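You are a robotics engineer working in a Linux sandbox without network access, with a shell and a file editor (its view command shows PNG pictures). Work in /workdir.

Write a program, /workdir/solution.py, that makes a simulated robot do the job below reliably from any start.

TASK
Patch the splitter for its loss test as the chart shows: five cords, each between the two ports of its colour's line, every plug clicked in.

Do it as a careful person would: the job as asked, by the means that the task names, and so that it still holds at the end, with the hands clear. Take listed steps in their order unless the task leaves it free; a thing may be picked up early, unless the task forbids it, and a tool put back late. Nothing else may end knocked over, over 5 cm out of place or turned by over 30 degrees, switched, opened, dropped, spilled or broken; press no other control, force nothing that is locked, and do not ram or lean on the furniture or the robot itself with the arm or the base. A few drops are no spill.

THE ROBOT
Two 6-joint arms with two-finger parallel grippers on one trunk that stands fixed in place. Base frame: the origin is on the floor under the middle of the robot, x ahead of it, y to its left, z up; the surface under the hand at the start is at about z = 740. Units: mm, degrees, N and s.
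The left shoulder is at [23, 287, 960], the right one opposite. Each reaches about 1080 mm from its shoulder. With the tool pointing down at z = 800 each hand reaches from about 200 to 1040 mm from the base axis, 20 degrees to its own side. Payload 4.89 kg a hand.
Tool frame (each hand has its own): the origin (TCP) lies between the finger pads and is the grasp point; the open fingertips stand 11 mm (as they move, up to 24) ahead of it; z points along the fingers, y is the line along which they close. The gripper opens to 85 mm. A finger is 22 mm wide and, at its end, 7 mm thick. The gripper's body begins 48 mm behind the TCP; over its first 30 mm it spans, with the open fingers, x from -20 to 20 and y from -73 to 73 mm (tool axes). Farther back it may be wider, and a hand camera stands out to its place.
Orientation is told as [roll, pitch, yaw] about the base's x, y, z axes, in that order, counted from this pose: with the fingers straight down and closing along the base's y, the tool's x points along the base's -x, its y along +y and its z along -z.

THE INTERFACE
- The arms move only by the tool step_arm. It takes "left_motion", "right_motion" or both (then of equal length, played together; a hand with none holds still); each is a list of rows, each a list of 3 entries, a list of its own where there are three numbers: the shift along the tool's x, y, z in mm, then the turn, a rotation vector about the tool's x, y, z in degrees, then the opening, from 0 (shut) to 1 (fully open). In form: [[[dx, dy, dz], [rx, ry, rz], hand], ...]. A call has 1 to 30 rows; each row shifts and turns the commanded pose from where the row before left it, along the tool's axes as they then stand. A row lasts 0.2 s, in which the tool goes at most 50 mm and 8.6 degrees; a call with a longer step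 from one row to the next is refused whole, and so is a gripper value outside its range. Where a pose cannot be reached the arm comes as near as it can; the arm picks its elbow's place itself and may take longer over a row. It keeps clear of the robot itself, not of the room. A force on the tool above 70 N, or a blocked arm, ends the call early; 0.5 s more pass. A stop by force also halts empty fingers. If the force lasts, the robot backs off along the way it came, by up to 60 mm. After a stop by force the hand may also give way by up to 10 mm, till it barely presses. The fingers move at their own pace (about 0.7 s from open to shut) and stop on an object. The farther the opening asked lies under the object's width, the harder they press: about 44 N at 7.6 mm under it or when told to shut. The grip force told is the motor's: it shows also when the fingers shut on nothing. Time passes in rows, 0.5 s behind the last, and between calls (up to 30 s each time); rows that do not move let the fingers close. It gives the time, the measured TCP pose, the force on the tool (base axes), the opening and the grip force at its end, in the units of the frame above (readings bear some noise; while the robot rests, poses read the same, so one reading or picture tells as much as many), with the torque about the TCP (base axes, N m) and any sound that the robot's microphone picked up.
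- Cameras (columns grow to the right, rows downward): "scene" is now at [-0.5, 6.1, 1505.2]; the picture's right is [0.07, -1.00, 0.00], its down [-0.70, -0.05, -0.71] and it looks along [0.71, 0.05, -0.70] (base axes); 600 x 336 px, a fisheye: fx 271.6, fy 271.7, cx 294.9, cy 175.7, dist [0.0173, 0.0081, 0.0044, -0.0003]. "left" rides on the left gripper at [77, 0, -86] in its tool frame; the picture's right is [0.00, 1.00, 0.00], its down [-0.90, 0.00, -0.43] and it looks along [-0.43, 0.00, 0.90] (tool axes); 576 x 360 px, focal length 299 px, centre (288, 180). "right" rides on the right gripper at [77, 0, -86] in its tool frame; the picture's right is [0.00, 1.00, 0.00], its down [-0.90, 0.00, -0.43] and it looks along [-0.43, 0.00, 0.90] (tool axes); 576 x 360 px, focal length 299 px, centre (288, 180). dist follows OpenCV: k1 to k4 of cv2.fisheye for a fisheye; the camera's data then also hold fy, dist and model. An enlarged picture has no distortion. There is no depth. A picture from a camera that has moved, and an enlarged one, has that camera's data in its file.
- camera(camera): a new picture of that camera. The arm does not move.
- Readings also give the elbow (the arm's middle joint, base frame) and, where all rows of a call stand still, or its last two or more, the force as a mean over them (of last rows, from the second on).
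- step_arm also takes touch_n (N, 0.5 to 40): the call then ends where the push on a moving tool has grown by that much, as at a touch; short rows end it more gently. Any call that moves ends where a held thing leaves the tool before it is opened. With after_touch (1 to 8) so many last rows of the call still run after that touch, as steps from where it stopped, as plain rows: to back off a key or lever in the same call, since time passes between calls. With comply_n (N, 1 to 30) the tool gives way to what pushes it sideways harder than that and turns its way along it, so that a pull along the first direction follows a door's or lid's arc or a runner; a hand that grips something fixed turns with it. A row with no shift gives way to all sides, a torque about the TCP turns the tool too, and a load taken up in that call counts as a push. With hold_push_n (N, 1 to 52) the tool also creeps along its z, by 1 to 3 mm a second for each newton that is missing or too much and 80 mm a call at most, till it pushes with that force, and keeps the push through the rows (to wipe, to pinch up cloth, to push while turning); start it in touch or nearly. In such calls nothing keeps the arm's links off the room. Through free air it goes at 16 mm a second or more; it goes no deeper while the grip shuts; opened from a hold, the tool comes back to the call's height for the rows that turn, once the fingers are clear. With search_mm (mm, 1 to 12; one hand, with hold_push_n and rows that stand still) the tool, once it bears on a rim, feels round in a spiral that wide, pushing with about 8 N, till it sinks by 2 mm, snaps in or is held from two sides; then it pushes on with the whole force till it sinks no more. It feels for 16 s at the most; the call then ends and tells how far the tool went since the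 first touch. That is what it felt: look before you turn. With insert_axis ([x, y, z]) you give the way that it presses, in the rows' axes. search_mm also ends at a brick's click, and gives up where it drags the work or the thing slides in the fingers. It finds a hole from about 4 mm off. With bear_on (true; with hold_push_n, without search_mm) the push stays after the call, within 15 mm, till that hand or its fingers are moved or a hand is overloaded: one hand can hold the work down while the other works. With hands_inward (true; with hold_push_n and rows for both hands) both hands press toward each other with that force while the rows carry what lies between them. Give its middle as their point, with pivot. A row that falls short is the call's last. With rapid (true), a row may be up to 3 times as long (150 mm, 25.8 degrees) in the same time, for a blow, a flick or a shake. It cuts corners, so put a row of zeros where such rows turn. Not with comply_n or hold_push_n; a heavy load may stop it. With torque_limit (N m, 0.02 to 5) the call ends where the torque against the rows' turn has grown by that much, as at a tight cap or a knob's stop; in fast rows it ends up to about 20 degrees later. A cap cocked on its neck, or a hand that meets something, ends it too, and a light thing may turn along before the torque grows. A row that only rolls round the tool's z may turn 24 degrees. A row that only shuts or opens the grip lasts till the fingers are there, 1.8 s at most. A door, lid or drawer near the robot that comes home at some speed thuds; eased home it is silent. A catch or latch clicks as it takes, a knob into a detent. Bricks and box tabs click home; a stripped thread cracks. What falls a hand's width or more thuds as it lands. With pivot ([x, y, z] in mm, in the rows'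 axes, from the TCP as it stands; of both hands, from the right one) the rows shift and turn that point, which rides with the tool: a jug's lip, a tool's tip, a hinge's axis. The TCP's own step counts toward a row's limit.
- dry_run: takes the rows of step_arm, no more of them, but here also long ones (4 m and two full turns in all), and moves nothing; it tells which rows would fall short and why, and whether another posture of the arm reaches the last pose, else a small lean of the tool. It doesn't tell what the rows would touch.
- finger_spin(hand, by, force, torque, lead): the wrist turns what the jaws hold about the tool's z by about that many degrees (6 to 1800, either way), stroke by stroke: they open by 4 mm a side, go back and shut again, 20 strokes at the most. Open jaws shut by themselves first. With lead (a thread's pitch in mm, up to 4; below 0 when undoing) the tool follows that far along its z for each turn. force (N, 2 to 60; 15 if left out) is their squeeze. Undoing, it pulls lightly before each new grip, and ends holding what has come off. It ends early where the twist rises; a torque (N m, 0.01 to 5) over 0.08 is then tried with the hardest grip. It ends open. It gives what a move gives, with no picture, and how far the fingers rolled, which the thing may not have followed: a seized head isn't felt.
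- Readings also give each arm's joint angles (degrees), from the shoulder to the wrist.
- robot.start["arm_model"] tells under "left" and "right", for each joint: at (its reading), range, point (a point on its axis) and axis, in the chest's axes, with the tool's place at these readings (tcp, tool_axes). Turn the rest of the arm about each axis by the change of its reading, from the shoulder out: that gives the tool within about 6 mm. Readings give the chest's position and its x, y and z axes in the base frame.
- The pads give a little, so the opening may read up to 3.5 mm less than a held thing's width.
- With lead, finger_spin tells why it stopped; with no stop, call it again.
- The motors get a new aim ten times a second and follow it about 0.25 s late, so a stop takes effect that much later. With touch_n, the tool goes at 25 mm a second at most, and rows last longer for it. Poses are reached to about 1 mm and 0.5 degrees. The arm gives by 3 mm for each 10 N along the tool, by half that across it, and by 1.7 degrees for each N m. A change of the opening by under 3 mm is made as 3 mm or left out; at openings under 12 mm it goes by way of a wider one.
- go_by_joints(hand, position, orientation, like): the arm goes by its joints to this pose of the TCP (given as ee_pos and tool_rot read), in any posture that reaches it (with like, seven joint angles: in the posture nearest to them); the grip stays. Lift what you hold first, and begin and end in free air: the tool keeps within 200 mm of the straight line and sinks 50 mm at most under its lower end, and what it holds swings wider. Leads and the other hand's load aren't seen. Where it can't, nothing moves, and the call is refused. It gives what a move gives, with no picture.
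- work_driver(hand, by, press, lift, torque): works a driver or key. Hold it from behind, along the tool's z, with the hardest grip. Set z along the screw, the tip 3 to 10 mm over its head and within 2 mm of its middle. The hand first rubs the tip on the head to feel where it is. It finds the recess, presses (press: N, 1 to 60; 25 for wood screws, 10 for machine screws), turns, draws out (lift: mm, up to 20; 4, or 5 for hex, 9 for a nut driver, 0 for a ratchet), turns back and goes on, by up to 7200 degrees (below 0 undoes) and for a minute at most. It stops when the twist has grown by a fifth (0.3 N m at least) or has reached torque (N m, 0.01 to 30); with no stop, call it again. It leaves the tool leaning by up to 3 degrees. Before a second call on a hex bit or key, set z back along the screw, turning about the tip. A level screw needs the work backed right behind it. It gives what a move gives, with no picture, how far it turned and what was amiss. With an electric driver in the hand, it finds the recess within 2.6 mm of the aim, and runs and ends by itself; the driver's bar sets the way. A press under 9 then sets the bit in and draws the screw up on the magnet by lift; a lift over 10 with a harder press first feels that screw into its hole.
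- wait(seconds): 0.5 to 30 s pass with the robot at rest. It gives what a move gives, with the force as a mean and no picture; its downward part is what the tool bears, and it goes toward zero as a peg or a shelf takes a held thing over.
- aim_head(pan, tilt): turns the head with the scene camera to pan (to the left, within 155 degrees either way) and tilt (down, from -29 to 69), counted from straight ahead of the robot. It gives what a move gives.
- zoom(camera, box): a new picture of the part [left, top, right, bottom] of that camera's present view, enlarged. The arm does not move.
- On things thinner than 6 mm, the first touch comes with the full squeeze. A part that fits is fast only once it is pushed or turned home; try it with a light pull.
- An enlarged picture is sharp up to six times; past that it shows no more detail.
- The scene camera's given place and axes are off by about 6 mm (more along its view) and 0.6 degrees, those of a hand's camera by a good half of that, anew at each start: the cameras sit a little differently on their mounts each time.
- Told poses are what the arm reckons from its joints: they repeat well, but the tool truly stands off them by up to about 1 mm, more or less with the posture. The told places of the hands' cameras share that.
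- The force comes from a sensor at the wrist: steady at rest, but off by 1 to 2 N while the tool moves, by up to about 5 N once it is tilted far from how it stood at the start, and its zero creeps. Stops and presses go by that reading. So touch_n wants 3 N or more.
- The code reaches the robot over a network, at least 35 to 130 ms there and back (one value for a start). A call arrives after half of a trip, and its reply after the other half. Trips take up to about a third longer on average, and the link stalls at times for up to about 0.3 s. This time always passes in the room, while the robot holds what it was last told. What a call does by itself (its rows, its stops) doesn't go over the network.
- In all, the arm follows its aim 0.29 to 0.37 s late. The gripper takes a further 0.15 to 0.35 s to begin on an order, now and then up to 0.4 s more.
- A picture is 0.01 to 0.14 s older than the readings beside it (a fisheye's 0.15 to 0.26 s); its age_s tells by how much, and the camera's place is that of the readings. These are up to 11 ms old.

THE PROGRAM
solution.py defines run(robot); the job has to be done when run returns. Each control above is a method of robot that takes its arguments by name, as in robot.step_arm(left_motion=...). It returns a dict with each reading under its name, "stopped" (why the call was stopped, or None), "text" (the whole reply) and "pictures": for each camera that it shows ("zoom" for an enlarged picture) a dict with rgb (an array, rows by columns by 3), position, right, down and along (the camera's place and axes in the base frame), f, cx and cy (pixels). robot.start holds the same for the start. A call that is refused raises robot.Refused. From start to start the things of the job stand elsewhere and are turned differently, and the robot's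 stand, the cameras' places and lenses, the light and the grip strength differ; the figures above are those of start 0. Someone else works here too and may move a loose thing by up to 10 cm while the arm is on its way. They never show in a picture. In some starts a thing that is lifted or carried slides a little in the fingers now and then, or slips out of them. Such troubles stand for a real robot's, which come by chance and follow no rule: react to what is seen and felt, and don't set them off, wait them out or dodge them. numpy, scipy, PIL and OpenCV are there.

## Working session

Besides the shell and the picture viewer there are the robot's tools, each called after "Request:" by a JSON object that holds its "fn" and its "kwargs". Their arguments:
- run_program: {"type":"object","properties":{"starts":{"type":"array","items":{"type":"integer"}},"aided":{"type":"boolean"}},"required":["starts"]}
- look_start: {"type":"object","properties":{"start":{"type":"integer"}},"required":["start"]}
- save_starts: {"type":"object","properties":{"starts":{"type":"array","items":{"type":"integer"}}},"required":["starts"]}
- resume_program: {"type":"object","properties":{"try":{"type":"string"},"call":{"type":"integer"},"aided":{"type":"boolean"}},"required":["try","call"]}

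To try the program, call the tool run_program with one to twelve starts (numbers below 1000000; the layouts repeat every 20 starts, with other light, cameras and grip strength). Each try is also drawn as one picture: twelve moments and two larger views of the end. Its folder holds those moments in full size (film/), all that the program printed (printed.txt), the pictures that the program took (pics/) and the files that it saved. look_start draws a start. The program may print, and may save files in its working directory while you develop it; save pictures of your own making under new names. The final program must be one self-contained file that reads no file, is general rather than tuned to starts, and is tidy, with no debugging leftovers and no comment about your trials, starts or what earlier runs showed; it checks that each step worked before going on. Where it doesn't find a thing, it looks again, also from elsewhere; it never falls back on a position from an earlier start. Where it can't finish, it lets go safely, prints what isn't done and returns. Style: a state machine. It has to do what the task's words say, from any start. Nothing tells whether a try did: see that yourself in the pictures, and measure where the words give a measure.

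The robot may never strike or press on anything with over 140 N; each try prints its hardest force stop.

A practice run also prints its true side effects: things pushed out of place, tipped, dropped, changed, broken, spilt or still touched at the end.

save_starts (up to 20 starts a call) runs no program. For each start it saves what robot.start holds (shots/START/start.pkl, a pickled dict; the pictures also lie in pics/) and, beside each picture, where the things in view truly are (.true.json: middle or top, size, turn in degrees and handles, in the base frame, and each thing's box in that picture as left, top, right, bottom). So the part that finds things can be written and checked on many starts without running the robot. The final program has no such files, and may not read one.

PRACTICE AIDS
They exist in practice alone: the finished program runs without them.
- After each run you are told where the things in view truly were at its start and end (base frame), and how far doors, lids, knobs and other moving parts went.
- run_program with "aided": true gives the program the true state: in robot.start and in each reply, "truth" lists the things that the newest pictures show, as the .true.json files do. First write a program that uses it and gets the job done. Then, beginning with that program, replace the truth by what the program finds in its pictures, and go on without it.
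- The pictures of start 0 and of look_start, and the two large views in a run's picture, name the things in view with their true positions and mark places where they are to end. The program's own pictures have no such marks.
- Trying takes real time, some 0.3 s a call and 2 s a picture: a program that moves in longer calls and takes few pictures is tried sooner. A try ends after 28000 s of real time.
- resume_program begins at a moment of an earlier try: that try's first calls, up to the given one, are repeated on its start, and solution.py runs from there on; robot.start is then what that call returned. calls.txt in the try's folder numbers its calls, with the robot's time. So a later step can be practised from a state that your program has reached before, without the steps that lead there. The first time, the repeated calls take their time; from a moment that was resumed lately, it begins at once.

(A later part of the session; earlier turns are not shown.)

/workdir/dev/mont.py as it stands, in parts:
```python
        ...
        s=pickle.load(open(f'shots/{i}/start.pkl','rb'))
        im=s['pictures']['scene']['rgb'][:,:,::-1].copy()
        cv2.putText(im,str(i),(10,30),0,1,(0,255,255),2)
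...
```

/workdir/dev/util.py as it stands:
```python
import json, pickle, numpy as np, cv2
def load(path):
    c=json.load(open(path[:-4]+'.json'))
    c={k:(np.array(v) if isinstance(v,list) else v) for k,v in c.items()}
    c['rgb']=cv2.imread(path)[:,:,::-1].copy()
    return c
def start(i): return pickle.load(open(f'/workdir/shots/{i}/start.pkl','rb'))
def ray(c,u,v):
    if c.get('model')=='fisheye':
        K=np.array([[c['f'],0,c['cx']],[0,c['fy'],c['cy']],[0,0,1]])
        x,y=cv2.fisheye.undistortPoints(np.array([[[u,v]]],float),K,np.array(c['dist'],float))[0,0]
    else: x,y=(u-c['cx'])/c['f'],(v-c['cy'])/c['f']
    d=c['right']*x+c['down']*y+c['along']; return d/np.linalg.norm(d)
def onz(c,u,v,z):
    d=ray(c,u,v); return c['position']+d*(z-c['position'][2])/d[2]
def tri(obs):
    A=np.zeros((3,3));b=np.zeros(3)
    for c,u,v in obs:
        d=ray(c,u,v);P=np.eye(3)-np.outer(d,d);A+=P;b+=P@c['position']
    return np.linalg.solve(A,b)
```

View /workdir/v/a.png

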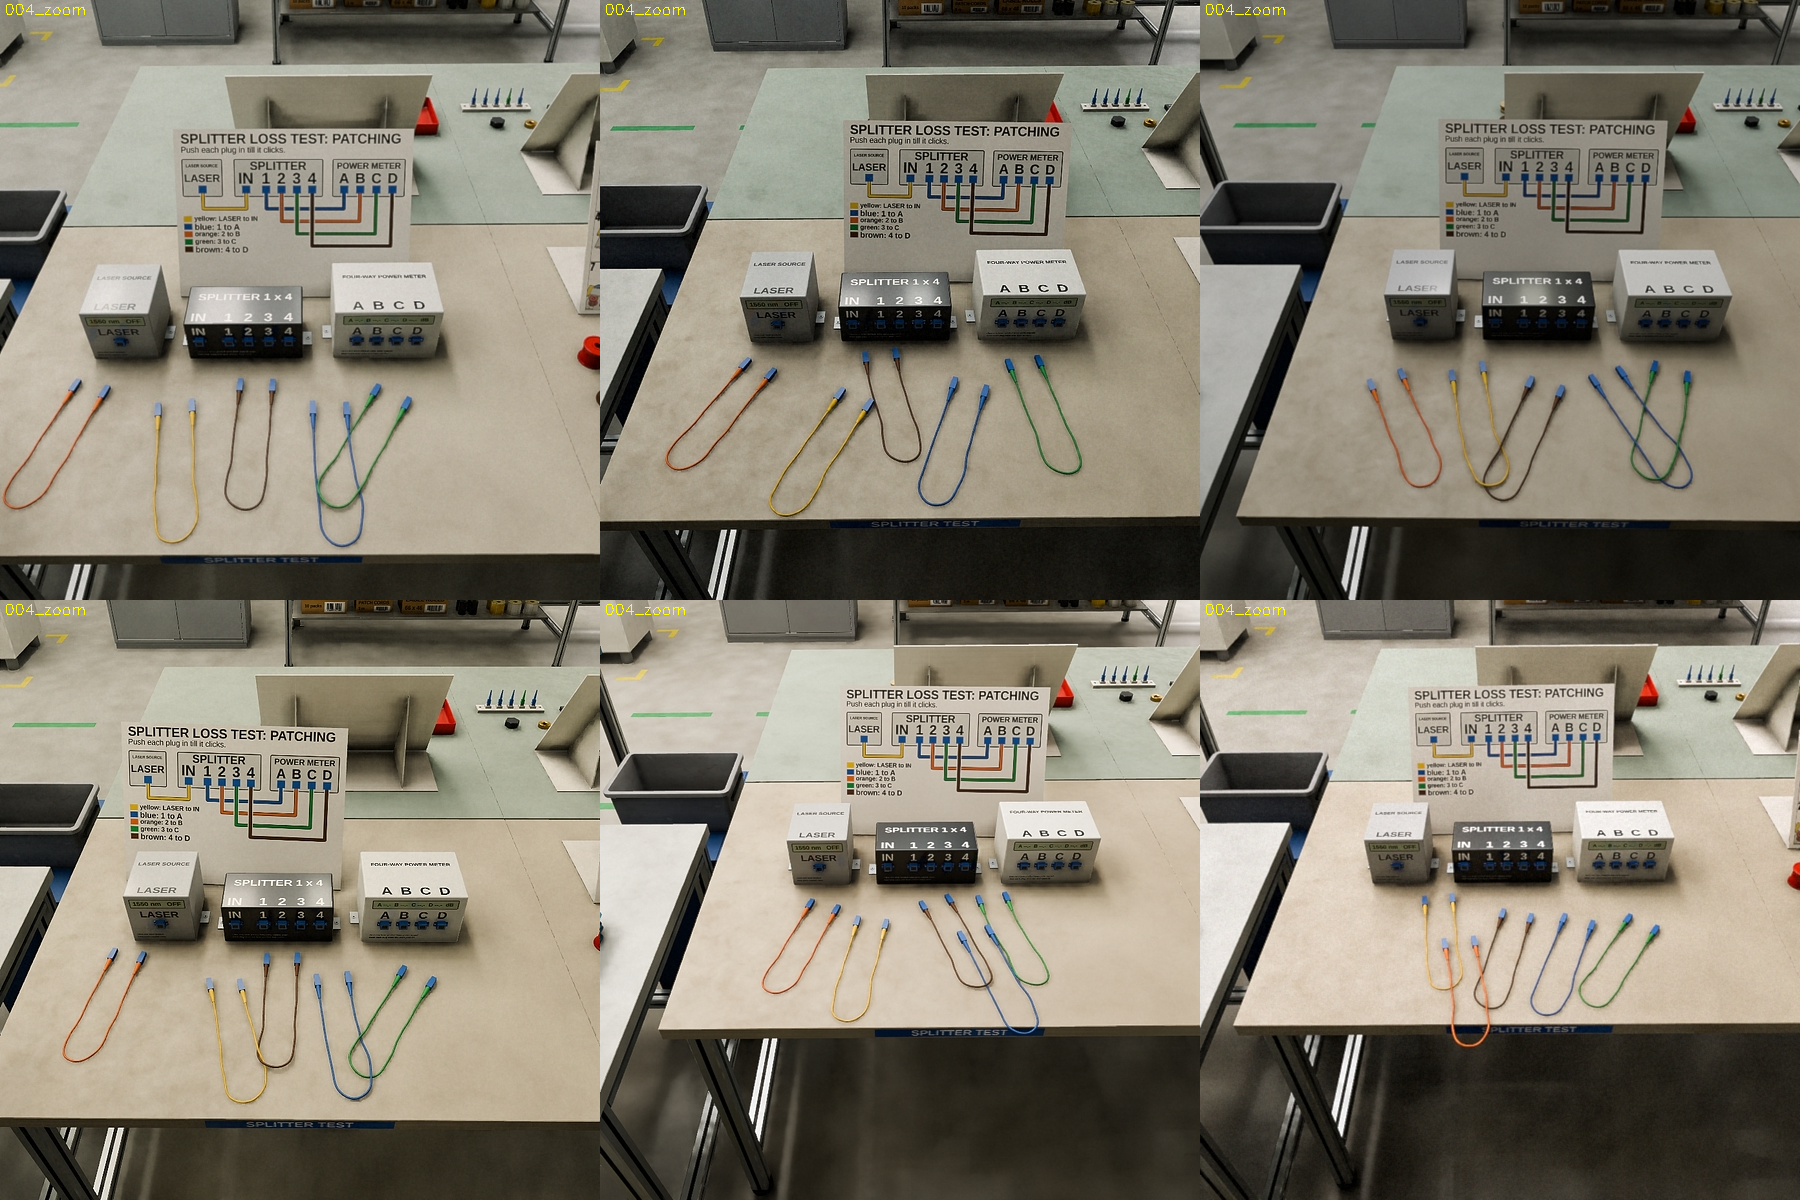

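```bash
cd /workdir; mkdir -p src; cat > src/a_geo.py <<'E'
import math

import cv2
import numpy as np
from scipy import ndimage
from scipy.optimize import least_squares
from scipy.spatial.transform import Rotation

UP = np.array([0.0, 0.0, 1.0])
TOOL_DOWN = np.diag([-1.0, 1.0, -1.0])
COLOURS = ("yellow", "blue", "orange", "green", "brown")
PORT_NAMES = ("LASER", "IN", "1", "2", "3", "4", "A", "B", "C", "D")
BOX_OF_PORT = (0, 1, 1, 1, 1, 1, 2, 2, 2, 2)

# The equipment, in mm.
BENCH_Z = 740.0                 # first guess; the fingertips feel for the real one
PORT_HEIGHT = 47.0              # a port's axis over the bench
PORT_PITCH = 32.0
FRAME_HALF = (5.2, 4.43)        # the grey frame round a port's mouth


def turn(vector):
    """The rotation matrix of a rotation vector in degrees."""
    return Rotation.from_rotvec(vector, degrees=True).as_matrix()


def euler(roll, pitch, yaw):
    return Rotation.from_euler("xyz", [roll, pitch, yaw], degrees=True).as_matrix()


def tool_axes(yaw, pitch=0.0, roll=0.0):
    return euler(roll, pitch, yaw) @ TOOL_DOWN


def heading(yaw):
    return np.array([math.cos(math.radians(yaw)), math.sin(math.radians(yaw)), 0.0])


def bearing(vector):
    return math.degrees(math.atan2(vector[1], vector[0]))


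def wrap(angle):
    return (angle + 180.0) % 360.0 - 180.0


def norm(vector):
    return float(np.linalg.norm(vector))


class View:
    """A picture with its pinhole camera. `mount` corrects the told place and axes."""

    def __init__(self, picture, mount=None):
        self.rgb = np.asarray(picture["rgb"]).astype(np.float32)
        self.f = float(picture["f"])
        self.centre = np.array([picture["cx"], picture["cy"]], float) - 0.5
        self.told_position = np.array(picture["position"], float)
        self.told_axes = np.array([picture["right"], picture["down"], picture["along"]], float).T
        self.correct(np.zeros(6) if mount is None else mount)

    def correct(self, mount):
        self.position = self.told_position + self.told_axes @ mount[:3]
        self.axes = self.told_axes @ turn(mount[3:])

    def local(self, points):
        return (np.asarray(points, float) - self.position) @ self.axes

    def project(self, points):
        local = self.local(points)
        return local[..., :2] / np.maximum(local[..., 2:], 1e-3) * self.f + self.centre

    def rays(self, pixels):
        flat = (np.asarray(pixels, float) - self.centre) / self.f
        return np.concatenate([flat, np.ones_like(flat[..., :1])], -1) @ self.axes.T

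    def on_plane(self, pixels, point, normal=UP):
        rays = self.rays(pixels)
        return self.position + rays * (((point - self.position) @ normal) / (rays @ normal))[..., None]

    def sample(self, image, points, outside=0.0):
        """The values of `image` where a 2-d array of points falls."""
        pixels = self.project(points).astype(np.float32)
        return cv2.remap(image, pixels[..., 0], pixels[..., 1], cv2.INTER_LINEAR,
                         borderValue=(outside,) * 4)


def blueness(rgb, white, blur=0.7):
    """Log of blue over red, counted from the colour `white`."""
    smooth = cv2.GaussianBlur(rgb, (0, 0), blur) / white * white.mean() + 6.0
    return np.log(smooth[..., 2] / smooth[..., 0])


def pale_colour(rgb):
    """The colour of the bright, plain surface that fills most of a picture."""
    pixels = rgb.reshape(-1, 3)[::5]
    light = pixels.sum(1)
    return np.median(pixels[light >= np.percentile(light, 60)], 0) + 1.0
E
cat > src/b_survey.py <<'E'


def blue_spots(view, smallest):
    """Centres of the blue patches of a picture that hold `smallest` pixels or more."""
    mask = (blueness(view.rgb, pale_colour(view.rgb), 1.0) > 0.36).astype(np.uint8)
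    count, _, stats, centres = cv2.connectedComponentsWithStats(mask)
    keep = [i for i in range(1, count) if smallest <= stats[i, cv2.CC_STAT_AREA] <= 12 * smallest]
    return centres[keep]


def find_port_row(view):
    """Rough places of the ten ports, left to right, from a head picture; None if not all show."""
    level = np.array([0.0, 0.0, BENCH_Z + PORT_HEIGHT])
    pixels = blue_spots(view, 45.0 * (view.f / 1150.0) ** 2)
    if len(pixels) < 10:
        return None
    spots = view.on_plane(pixels, level)
    fours = []
    for first in spots:
        for last in spots:
            step = (last - first) / 3.0
            if abs(norm(step) - PORT_PITCH) > 2.5 or step[1] > -0.8 * PORT_PITCH:
                continue
            gaps = [np.linalg.norm(spots - first - k * step, axis=1).min() for k in (1, 2)]
            if max(gaps) < 5.0:
                fours.append(first + np.arange(4)[:, None] * step)
    for outputs in fours:
        for meter in fours:
            along = (meter.mean(0) - outputs.mean(0))
            if not 130.0 < norm(along) < 320.0 or along[1] > -0.8 * norm(along):
                continue
            along /= norm(along)
            left = (outputs[0] - spots) @ along
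            aside = np.abs((spots - outputs[0]) @ np.cross(along, UP))
            inlet = np.flatnonzero((left > 38.0) & (left < 58.0) & (aside < 9.0))
            laser = np.flatnonzero((left > 100.0) & (left < 260.0) & (aside < 22.0))
            if len(inlet) and len(laser):
                return np.vstack([spots[laser[np.argmin(aside[laser])]],
                                  spots[inlet[np.argmin(aside[inlet])]], outputs, meter])
    return None


def name_colour(tint):
    """The name of an ink, given as RGB over the paper's RGB."""
    red, green, blue = np.log(np.asarray(tint) + 0.03)
    if blue - red > 0.4 and blue > green:
        return "blue"
    if green - red > 0.3:
        return "green"
    if red - blue < 0.25:
        return None
    if red < -0.55:
        return "brown"
    return "yellow" if red - green < 0.4 * (red - blue) else "orange"


def read_chart(view):
    """The chart's lines as {colour: (port, port)}, ports counted from the left; or None."""
    white = pale_colour(view.rgb)
    mask = (blueness(view.rgb, white) > 0.55).astype(np.uint8)
    depth = cv2.GaussianBlur(cv2.distanceTransform(mask, cv2.DIST_L2, 5), (0, 0), 1.0)
    peaks = (depth == ndimage.maximum_filter(depth, 9)) & (depth > 2.2)
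    labels, count = ndimage.label(peaks)
    spots = np.array(ndimage.center_of_mass(peaks, labels, range(1, count + 1))).reshape(-1, 2)[:, ::-1]
    sizes = depth[spots[:, 1].round().astype(int), spots[:, 0].round().astype(int)]
    smooth = cv2.GaussianBlur(view.rgb, (0, 0), 0.7)
    for first, size in zip(spots, sizes):
        for last in spots:
            span = last - first
            if span[0] < 30.0 * size or abs(span[1]) > 0.35 * span[0]:
                continue
            along = span / norm(span)
            below = np.array([-along[1], along[0]])
            inside = ((np.abs((spots - first) @ below) < 0.7 * size)
                      & (np.abs(sizes / size - 1.0) < 0.3))
            row = spots[inside]
            if len(row) != len(PORT_NAMES):
                continue
            names = []
            for square in row[np.argsort(row @ along)]:
                across = np.linspace(-1.0, 1.0, 11)[None, :, None] * size * along
                down = np.linspace(2.3, 3.8, 5)[:, None, None] * size * below
                pixels = (square + across + down).astype(np.float32)
                patch = cv2.remap(smooth, pixels[..., 0], pixels[..., 1], cv2.INTER_LINEAR) / white
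                chroma = np.ptp(np.log(patch + 0.03), axis=2)
                names.append(name_colour(np.median(patch[range(5), chroma.argmax(1)], 0)))
            if all(names.count(colour) == 2 for colour in COLOURS):
                return {colour: tuple(i for i, name in enumerate(names) if name == colour)
                        for colour in COLOURS}
    return None
E
cat > dev/t.py <<'E'
import sys; sys.path.insert(0,'dev')
from util import load
exec(open('src/a_geo.py').read()+open('src/b_survey.py').read())
np.set_printoptions(precision=0,suppress=True,linewidth=170)
for i in range(20,32):
    d=f'runs/008_start{i}/pics/'
    v=View(load(d+'004_zoom.png'))
    r=find_port_row(v)
    print(i, None if r is None else (r[0,:2], np.linalg.norm(r-r[0],axis=1), r[:,0]-r[0,0]), [None if c is None else c=={'yellow':(0,1),'blue':(2,6),'orange':(3,7),'green':(4,8),'brown':(5,9)} for c in [read_chart(View(load(d+f'00{k}_zoom.png'))) for k in (4,5,6)]])
for f in ['001','002']: print(read_chart(View(load(f'runs/003_start0/pics/{f}_zoom.png'))))
E
python3 dev/t.py
```

```text
20 None [True, None, None]
21 None [True, None, None]
22 None [True, None, None]
23 (array([867., 194.]), array([  0., 125., 177., 208., 240., 272., 384., 416., 449., 481.]), array([ 0., -1.,  1.,  1.,  1.,  2.,  2.,  3.,  3.,  3.])) [None, None, None]
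24 None [True, None, None]
25 None [True, None, None]
26 (array([776.,  83.]), array([  0., 131., 179., 211., 244., 277., 389., 422., 455., 488.]), array([ 0., -2.,  1.,  1.,  2.,  2.,  3.,  4.,  5.,  5.])) [True, None, None]
27 None [True, None, None]
28 (array([716., 239.]), array([  0., 129., 178., 210., 241., 273., 383., 415., 448., 480.]), array([ 0., -1., -1., -1., -1., -1., -2., -2., -2., -2.])) [True, None, None]
29 None [True, None, None]
30 None [None, None, None]
31 (array([704., 101.]), array([  0., 128., 176., 207., 239., 270., 381., 412., 444., 476.]), array([0., 1., 2., 2., 2., 2., 2., 2., 3., 3.])) [True, None, None]
None
None
```

```bash
cd /workdir; cat > dev/t.py <<'E'
import sys; sys.path.insert(0,'dev')
from util import load
exec(open('src/a_geo.py').read()+open('src/b_survey.py').read())
T=[]
for i in (20,21,27,30):
    v=View(load(f'runs/008_start{i}/pics/004_zoom.png'))
    b=blueness(v.rgb,pale_colour(v.rgb),0.7)
    y0={20:230,21:305,27:285,30:265}[i]
    T.append(cv2.resize(v.rgb[y0:y0+70,80:560,::-1].astype(np.uint8),None,fx=3,fy=3))
    T.append(cv2.resize(cv2.applyColorMap(np.clip(b[y0:y0+70,80:560]*200,0,255).astype(np.uint8),cv2.COLORMAP_JET),None,fx=3,fy=3))
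cv2.imwrite('v/a.png',np.vstack([t[40:180] for t in T]))
E
python3 dev/t.py
```

```text
(no output)
```

View /workdir/v/a.png

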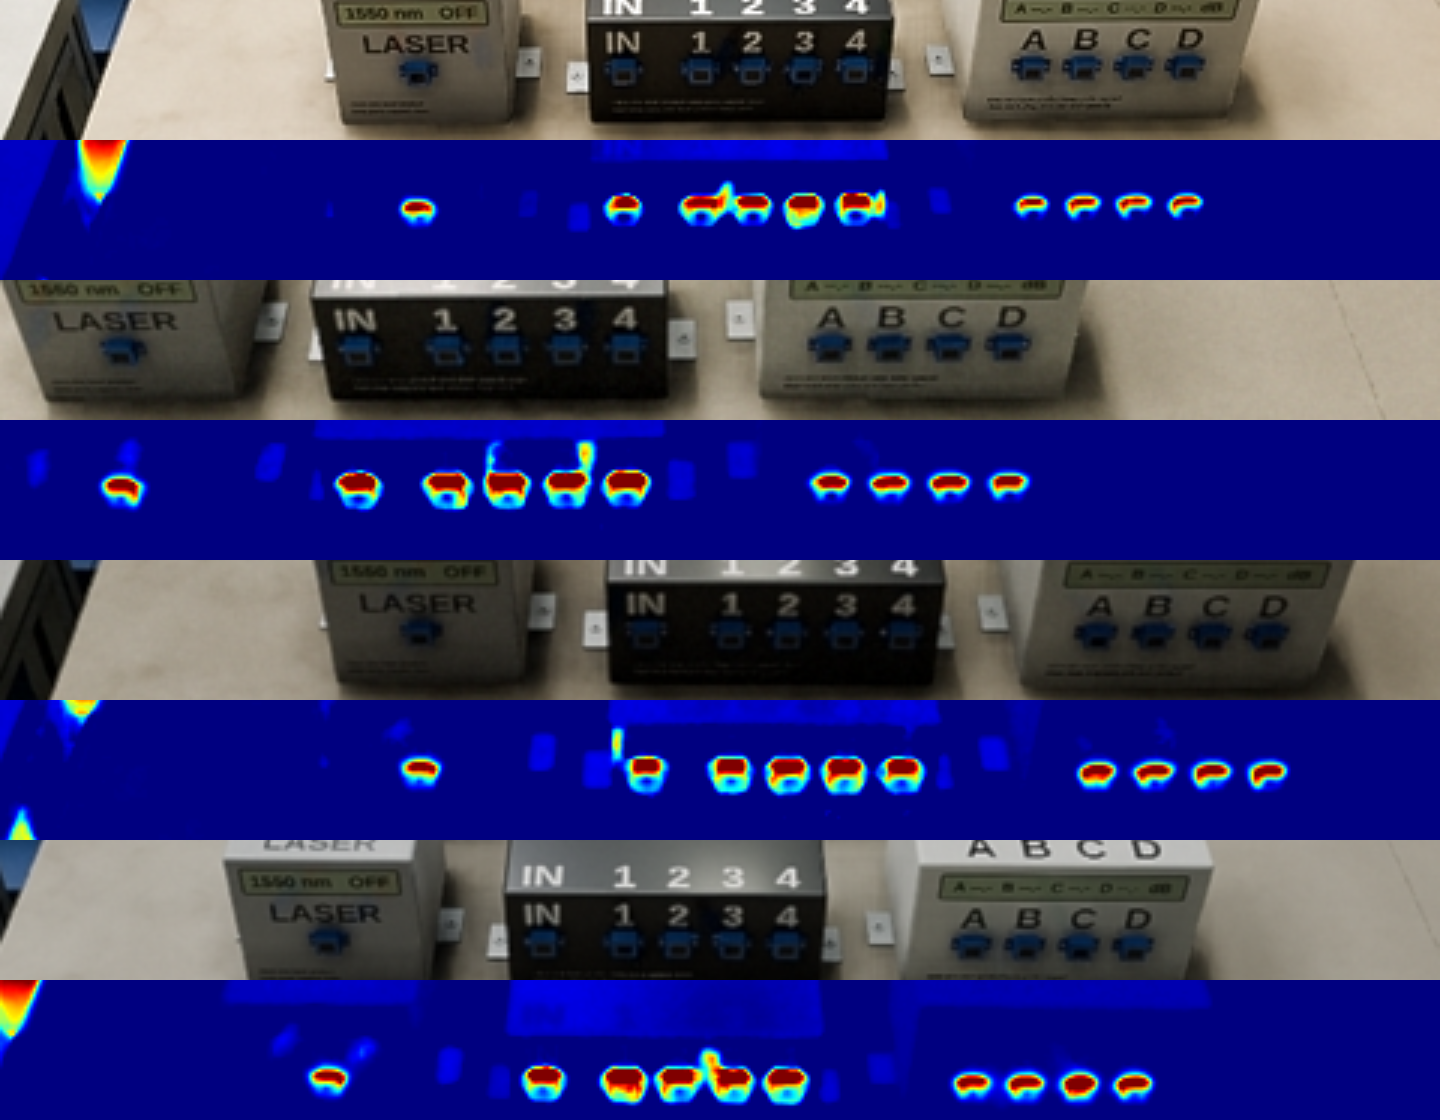

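```bash
cd /workdir; python3 - <<'E'
s=open('src/b_survey.py').read()
a=s.index('def blue_spots'); b=s.index('def find_port_row')
s=s[:a]+'''def peaks_of(image, window, least):
    """Pixel places of the local maxima of `image` that exceed `least`."""
    peaks = (image == ndimage.maximum_filter(image, window)) & (image > least)
    labels, count = ndimage.label(peaks)
    return np.array(ndimage.center_of_mass(peaks, labels, range(1, count + 1))).reshape(-1, 2)[:, ::-1]


'''+s[b:]
s=s.replace('''    level = np.array([0.0, 0.0, BENCH_Z + PORT_HEIGHT])
    pixels = blue_spots(view, 45.0 * (view.f / 1150.0) ** 2)
    if len(pixels) < 10:
        return None
    spots = view.on_plane(pixels, level)
''','''    per_mm = view.f / 1050.0
    tint = view.rgb / pale_colour(view.rgb)
    blue = cv2.GaussianBlur(np.maximum(tint[..., 2] - tint[..., 0], 0.0), (0, 0), 4.0 * per_mm,
                            sigmaY=2.5 * per_mm)
    pixels = peaks_of(blue, int(10.0 * per_mm) * 2 + 1, 0.07)
    spots = view.on_plane(pixels, UP * (BENCH_Z + PORT_HEIGHT + 10.0)) - 10.0 * UP
''')
s=s.replace('''    peaks = (depth == ndimage.maximum_filter(depth, 9)) & (depth > 2.2)
    labels, count = ndimage.label(peaks)
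    spots = np.array(ndimage.center_of_mass(peaks, labels, range(1, count + 1))).reshape(-1, 2)[:, ::-1]
''','''    spots = peaks_of(depth, 9, 2.0)
''')
open('src/b_survey.py','w').write(s)
E
cat > dev/t.py <<'E'
import sys; sys.path.insert(0,'dev')
from util import load
src=open('src/a_geo.py').read()+open('src/b_survey.py').read()
exec(src)
np.set_printoptions(precision=0,suppress=True,linewidth=170)
for i in range(20,32):
    d=f'runs/008_start{i}/pics/'
    v=View(load(d+'004_zoom.png'))
    r=find_port_row(v)
    print(i, None if r is None else (r[0,:2], np.linalg.norm(r-r[0],axis=1), r[:,0]-r[0,0]), [None if c is None else c=={'yellow':(0,1),'blue':(2,6),'orange':(3,7),'green':(4,8),'brown':(5,9)} for c in [read_chart(View(load(d+f'00{k}_zoom.png'))) for k in (4,)]])
exec(src.replace("            if all(names","            print(size,names)\n            if all(names").replace("    red, green, blue = np","    print(np.log(np.asarray(tint) + 0.03).round(2).tolist())\n    red, green, blue = np").replace("            if len(row) !=","            print(len(row),end=' ')\n            if len(row) !="))
import io,contextlib
for f in ['runs/003_start0/pics/001_zoom.png','runs/008_start30/pics/004_zoom.png']:
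    s=io.StringIO()
    with contextlib.redirect_stdout(s): read_chart(View(load(f)))
    print(s.getvalue()[:600])
E
python3 dev/t.py
```

```text
20 (array([854., 151.]), array([  0., 129., 178., 211., 244., 276., 387., 419., 451., 484.]), array([0., 3., 3., 3., 3., 3., 2., 3., 4., 5.])) [True]
21 (array([666., 295.]), array([  0., 131., 179., 211., 244., 277., 389., 422., 455., 488.]), array([0., 2., 2., 3., 4., 4., 4., 3., 3., 2.])) [True]
22 (array([1168.,  312.]), array([  0.,  93., 135., 167., 199., 232., 300., 334., 368., 402.]), array([ 0.,  0., -4., -3., -1.,  0., -4., -4., -4., -4.])) [True]
23 (array([1340.,  163.]), array([  0.,  94., 137., 170., 203., 237., 304., 339., 373., 408.]), array([ 0.,  5.,  5.,  5.,  5.,  5., 10., 12., 13., 15.])) [None]
24 (array([866., 224.]), array([  0., 167., 219., 252., 286., 319., 434., 465., 496., 528.]), array([   0.,  -49.,  -54.,  -53.,  -52.,  -52., -105., -105., -105., -105.])) [True]
25 (array([1166.,   67.]), array([  0.,  93., 136., 169., 202., 235., 303., 338., 372., 406.]), array([  0.,  -4.,  -4.,  -6.,  -7.,  -9.,  -9., -10., -12., -13.])) [True]
26 (array([765.,  83.]), array([  0., 129., 179., 211., 244., 276., 386., 419., 452., 484.]), array([0., 3., 3., 4., 5., 6., 6., 7., 8., 9.])) [True]
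27 (array([788., 105.]), array([  0.,  98., 151., 184., 217., 250., 362., 393., 424., 455.]), array([  0., -24., -29., -28., -27., -26., -78., -78., -78., -78.])) [True]
28 (array([1161.,  346.]), array([  0.,  94., 137., 170., 202., 235., 305., 339., 373., 408.]), array([  0.,  -4.,  -8., -11., -14., -17., -21., -23., -26., -29.])) [True]
29 (array([1250.,   54.]), array([  0.,  93., 133., 165., 198., 230., 299., 333., 367., 401.]), array([ 0., -0., -0., -0., -0., -0., -1., -1., -1., -1.])) [True]
30 (array([1170.,  171.]), array([  0.,  91., 132., 164., 196., 227., 293., 326., 359., 392.]), array([0., 0., 0., 0., 0., 0., 0., 2., 3., 4.])) [None]
31 (array([1130.,   79.]), array([  0.,  93., 136., 168., 200., 232., 301., 335., 369., 403.]), array([ 0., -0., -0.,  1.,  3.,  4.,  8.,  9., 11., 12.])) [True]
10 [-0.009999999776482582, -0.20999999344348907, -2.0799999237060547]
[-0.05000000074505806, -0.2800000011920929, -2.049999952316284]
[-2.2899999618530273, -1.1200000047683716, -0.49000000953674316]
[-0.10999999940395355, -0.8700000047683716, -2.380000114440918]
[-2.4600000381469727, -0.6800000071525574, -1.6399999856948853]
[-1.2100000381469727, -1.7400000095367432, -2.4100000858306885]
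[-2.359999895095825, -1.1200000047683716, -0.49000000953674316]
[-0.10999999940395355, -0.8700000047683716, -2.450000047683716]
[-2.4600000381469727, -0.6399999856948853, -1.6299999952316284]
[-1.1100000143051
10 [-0.15000000596046448, -0.2800000011920929, -0.8600000143051147]
[-0.15000000596046448, -0.2800000011920929, -0.8799999952316284]
[-1.3899999856948853, -1.0099999904632568, -0.5699999928474426]
[-0.2800000011920929, -0.7300000190734863, -1.100000023841858]
[-1.2799999713897705, -0.699999988079071, -1.0700000524520874]
[-1.100000023841858, -1.2699999809265137, -1.3899999856948853]
[-1.3300000429153442, -1.0, -0.5699999928474426]
[-0.2800000011920929, -0.7400000095367432, -1.059999942779541]
[-1.25, -0.6899999976158142, -1.100000023841858]
[-1.0700000524520874, -1.2200000286102295, -1.2999999
```

```bash
cd /workdir; python3 - <<'E'
s=open('src/b_survey.py').read()
a=s.index('    fours = []'); b=s.index('def name_colour')
s=s[:a]+'''    light = cv2.GaussianBlur(tint[..., 1], (0, 0), 3.0 * per_mm)
    fours = []
    for first in spots:
        for last in spots:
            step = (last - first) / 3.0
            if abs(norm(step) - PORT_PITCH) > 2.0 or step[1] > -0.8 * PORT_PITCH:
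                continue
            four = first + np.arange(4)[:, None] * step
            if max(np.linalg.norm(spots - port, axis=1).min() for port in four) < 4.0:
                fours.append(four)
    for outputs in fours:
        along = (outputs[3] - outputs[0]) / norm(outputs[3] - outputs[0])
        if view.sample(light, outputs[None] - 22.0 * UP, 1.0).max() > 0.4:
            continue                            # the splitter's face is black
        left = (outputs[0] - spots) @ along
        aside = np.abs((spots - outputs[0]) @ np.cross(along, UP))
        inlet = np.flatnonzero((left > 40.0) & (left < 56.0) & (aside < 7.0))
        laser = np.flatnonzero((left > 110.0) & (left < 260.0) & (aside < 22.0))
        for meter in fours:
            offsets = meter - outputs[0]
            in_line = 150.0 < offsets[0] @ along < 320.0 and np.abs(offsets @ np.cross(along, UP)).max() < 25.0
            if in_line and len(inlet) and len(laser):
                return np.vstack([spots[laser[np.argmin(aside[laser])]],
                                  spots[inlet[np.argmin(aside[inlet])]], outputs, meter])
    return None


'''+s[b:]
s=s.replace('''    if red - blue < 0.25:
        return None
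    if red < -0.55:
        return "brown"
    return "yellow" if red - green < 0.4 * (red - blue) else "orange"
''','''    if red - blue < 0.15:
        return None
    if red < -0.65:
        return "brown"
    return "yellow" if red - green < 0.34 else "orange"
''')
open('src/b_survey.py','w').write(s)
E
sed -i '/^exec(src.replace/,$d' dev/t.py; python3 dev/t.py
```

```text
20 (array([854., 151.]), array([  0., 129., 178., 211., 244., 276., 387., 419., 451., 484.]), array([0., 3., 3., 3., 3., 3., 2., 3., 4., 5.])) [True]
21 (array([666., 295.]), array([  0., 131., 179., 211., 244., 277., 389., 422., 455., 488.]), array([0., 2., 2., 3., 4., 4., 4., 3., 3., 2.])) [True]
22 (array([728., 244.]), array([  0., 125., 173., 205., 237., 268., 378., 409., 440., 471.]), array([0., 2., 2., 2., 2., 2., 2., 2., 2., 2.])) [True]
23 (array([855., 193.]), array([  0., 128., 175., 207., 239., 271., 380., 412., 444., 477.]), array([0., 3., 3., 3., 3., 3., 3., 4., 4., 5.])) [None]
24 (array([761., 189.]), array([  0., 129., 178., 210., 242., 275., 386., 418., 450., 483.]), array([0., 0., 0., 0., 0., 0., 0., 0., 0., 0.])) [True]
25 (array([705., 207.]), array([  0., 128., 176., 208., 240., 272., 382., 415., 447., 479.]), array([ 0., -0.,  2.,  2.,  2.,  2.,  2.,  3.,  4.,  4.])) [True]
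26 (array([765.,  83.]), array([  0., 129., 179., 211., 244., 276., 386., 419., 452., 484.]), array([0., 3., 3., 4., 5., 6., 6., 7., 8., 9.])) [True]
27 (array([712., 137.]), array([  0., 129., 177., 209., 241., 273., 385., 417., 449., 480.]), array([ 0.,  0.,  0., -1., -1., -2., -2., -2., -2., -2.])) [True]
28 (array([706., 236.]), array([  0., 127., 174., 206., 239., 271., 379., 411., 443., 475.]), array([ 0.,  0.,  0.,  0.,  0.,  0.,  0., -0., -1., -2.])) [True]
29 (array([790., 108.]), array([  0., 128., 174., 206., 238., 269., 379., 410., 441., 472.]), array([ 0., -0., -0., -0., -0., -1., -1., -1., -1., -1.])) [True]
30 (array([733., 190.]), array([  0., 124., 169., 200., 231., 262., 369., 400., 432., 463.]), array([ 0.,  0.,  0., -1., -2., -2., -5., -5., -5., -5.])) [True]
31 (array([696., 100.]), array([  0., 128., 175., 206., 238., 269., 377., 408., 440., 472.]), array([0., 2., 2., 2., 2., 2., 2., 3., 4., 4.])) [True]
```

```bash
cd /workdir; cat > dev/t.py <<'E'
import sys,json; sys.path.insert(0,'dev')
from util import load,start
exec(open('src/a_geo.py').read()+open('src/b_survey.py').read())
np.set_printoptions(precision=2,suppress=True,linewidth=170)
data=[]
def do(v,things,kind):
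    pl=[t for t in things if 'plug' in t['name']]
    if not pl: return
    C=np.array([t['centre'] for t in pl]); E=np.array([heading(t['yaw']+90) for t in pl])
    g=np.mgrid[-100:20:4,-60:60:4].reshape(2,-1).T; g=np.c_[g,np.zeros(len(g))]
    bench=v.sample(v.rgb,(C[:,None]+g[None]),-1).reshape(-1,3); bench=bench[bench[:,0]>0]
    if len(bench)<100: return
    white=np.median(bench,0)
    t=np.log((cv2.GaussianBlur(v.rgb,(0,0),0.5)+6)/(white+6)); bl=np.clip(t[...,2]-t[...,0],0,.5)*(t[...,2]>t[...,1])
    bl=cv2.GaussianBlur(bl,(0,0),2)
    sh=np.mgrid[-30:30:.5,-25:25:.5].reshape(2,-1).T; sh=np.c_[sh,np.zeros(len(sh))]
    sc=sum(v.sample(bl,(C+s*E)[None]+sh[:,None]).sum(1)*w for s,w in ((2,1),(10,1),(18,1),(30,-1)))
    C=C+sh[sc.argmax()]
    for p,c,e in zip(pl,C,E):
        S=np.linspace(-5,5,21)[:,None]*np.cross(e,UP)
        k=v.sample(bl,(c+10*e+S)[None])[0]
        if k.max()<0.2: continue
        c=c+(S*k[:,None]).sum(0)/k.sum()
        for s,n in ((10,'body'),(-9,p['name'].split()[0]),(-16,p['name'].split()[0])):
            data.append((n,kind,*v.sample(t,(c+s*e)[None,None])[0,0]))
    for q in np.log((bench[::150]+6)/(white+6)): data.append(('bench',kind,*q))
for i in range(20):
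    s=start(i)
    for k in ('left','right'): do(View(s['pictures'][k]),json.load(open(f'shots/{i}/pics/000_{k}.true.json'))['things'],0)
for i in range(20,32):
    for k in (5,6): do(View(load(f'runs/008_start{i}/pics/00{k}_zoom.png')),json.load(open(f'runs/008_start{i}/truth.json')),1)
im=np.full((700,1500,3),255,np.uint8)
col=dict(body=(255,200,100),blue=(200,0,0),yellow=(0,200,220),orange=(0,100,255),green=(0,160,0),brown=(20,50,100),bench=(190,190,190))
for x in np.arange(-2,2.1,.5):
    cv2.line(im,(int(450+x*200),0),(int(450+x*200),700),(230,230,230)); cv2.putText(im,str(x),(int(450+x*200),695),0,.4,0)
for y in np.arange(-2,3.1,.5):
    cv2.line(im,(0,int(400-y*140)),(1500,int(400-y*140)),(230,230,230)); cv2.putText(im,str(y),(0,int(400-y*140)),0,.4,0)
for x in np.arange(-2,.6,.5): cv2.line(im,(int(1350+x*200),0),(int(1350+x*200),700),(230,230,230)); cv2.putText(im,'r'+str(x),(int(1350+x*200),680),0,.4,0)
for n,k,r,g,b in sorted(data,key=lambda d:d[0]!='bench'):
    cv2.circle(im,(int(450+(r-g)*200),int(400-(g-b)*140)),2,col[n],-1 if k else 1)
    if n in('bench','brown','orange','yellow') and r>-2.2: cv2.circle(im,(int(1350+r*200),int(400-(r-b)*140)),2,col[n],-1 if k else 1)
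cv2.imwrite('v/a.png',im)
E
python3 dev/t.py
```

```text
(no output)
```

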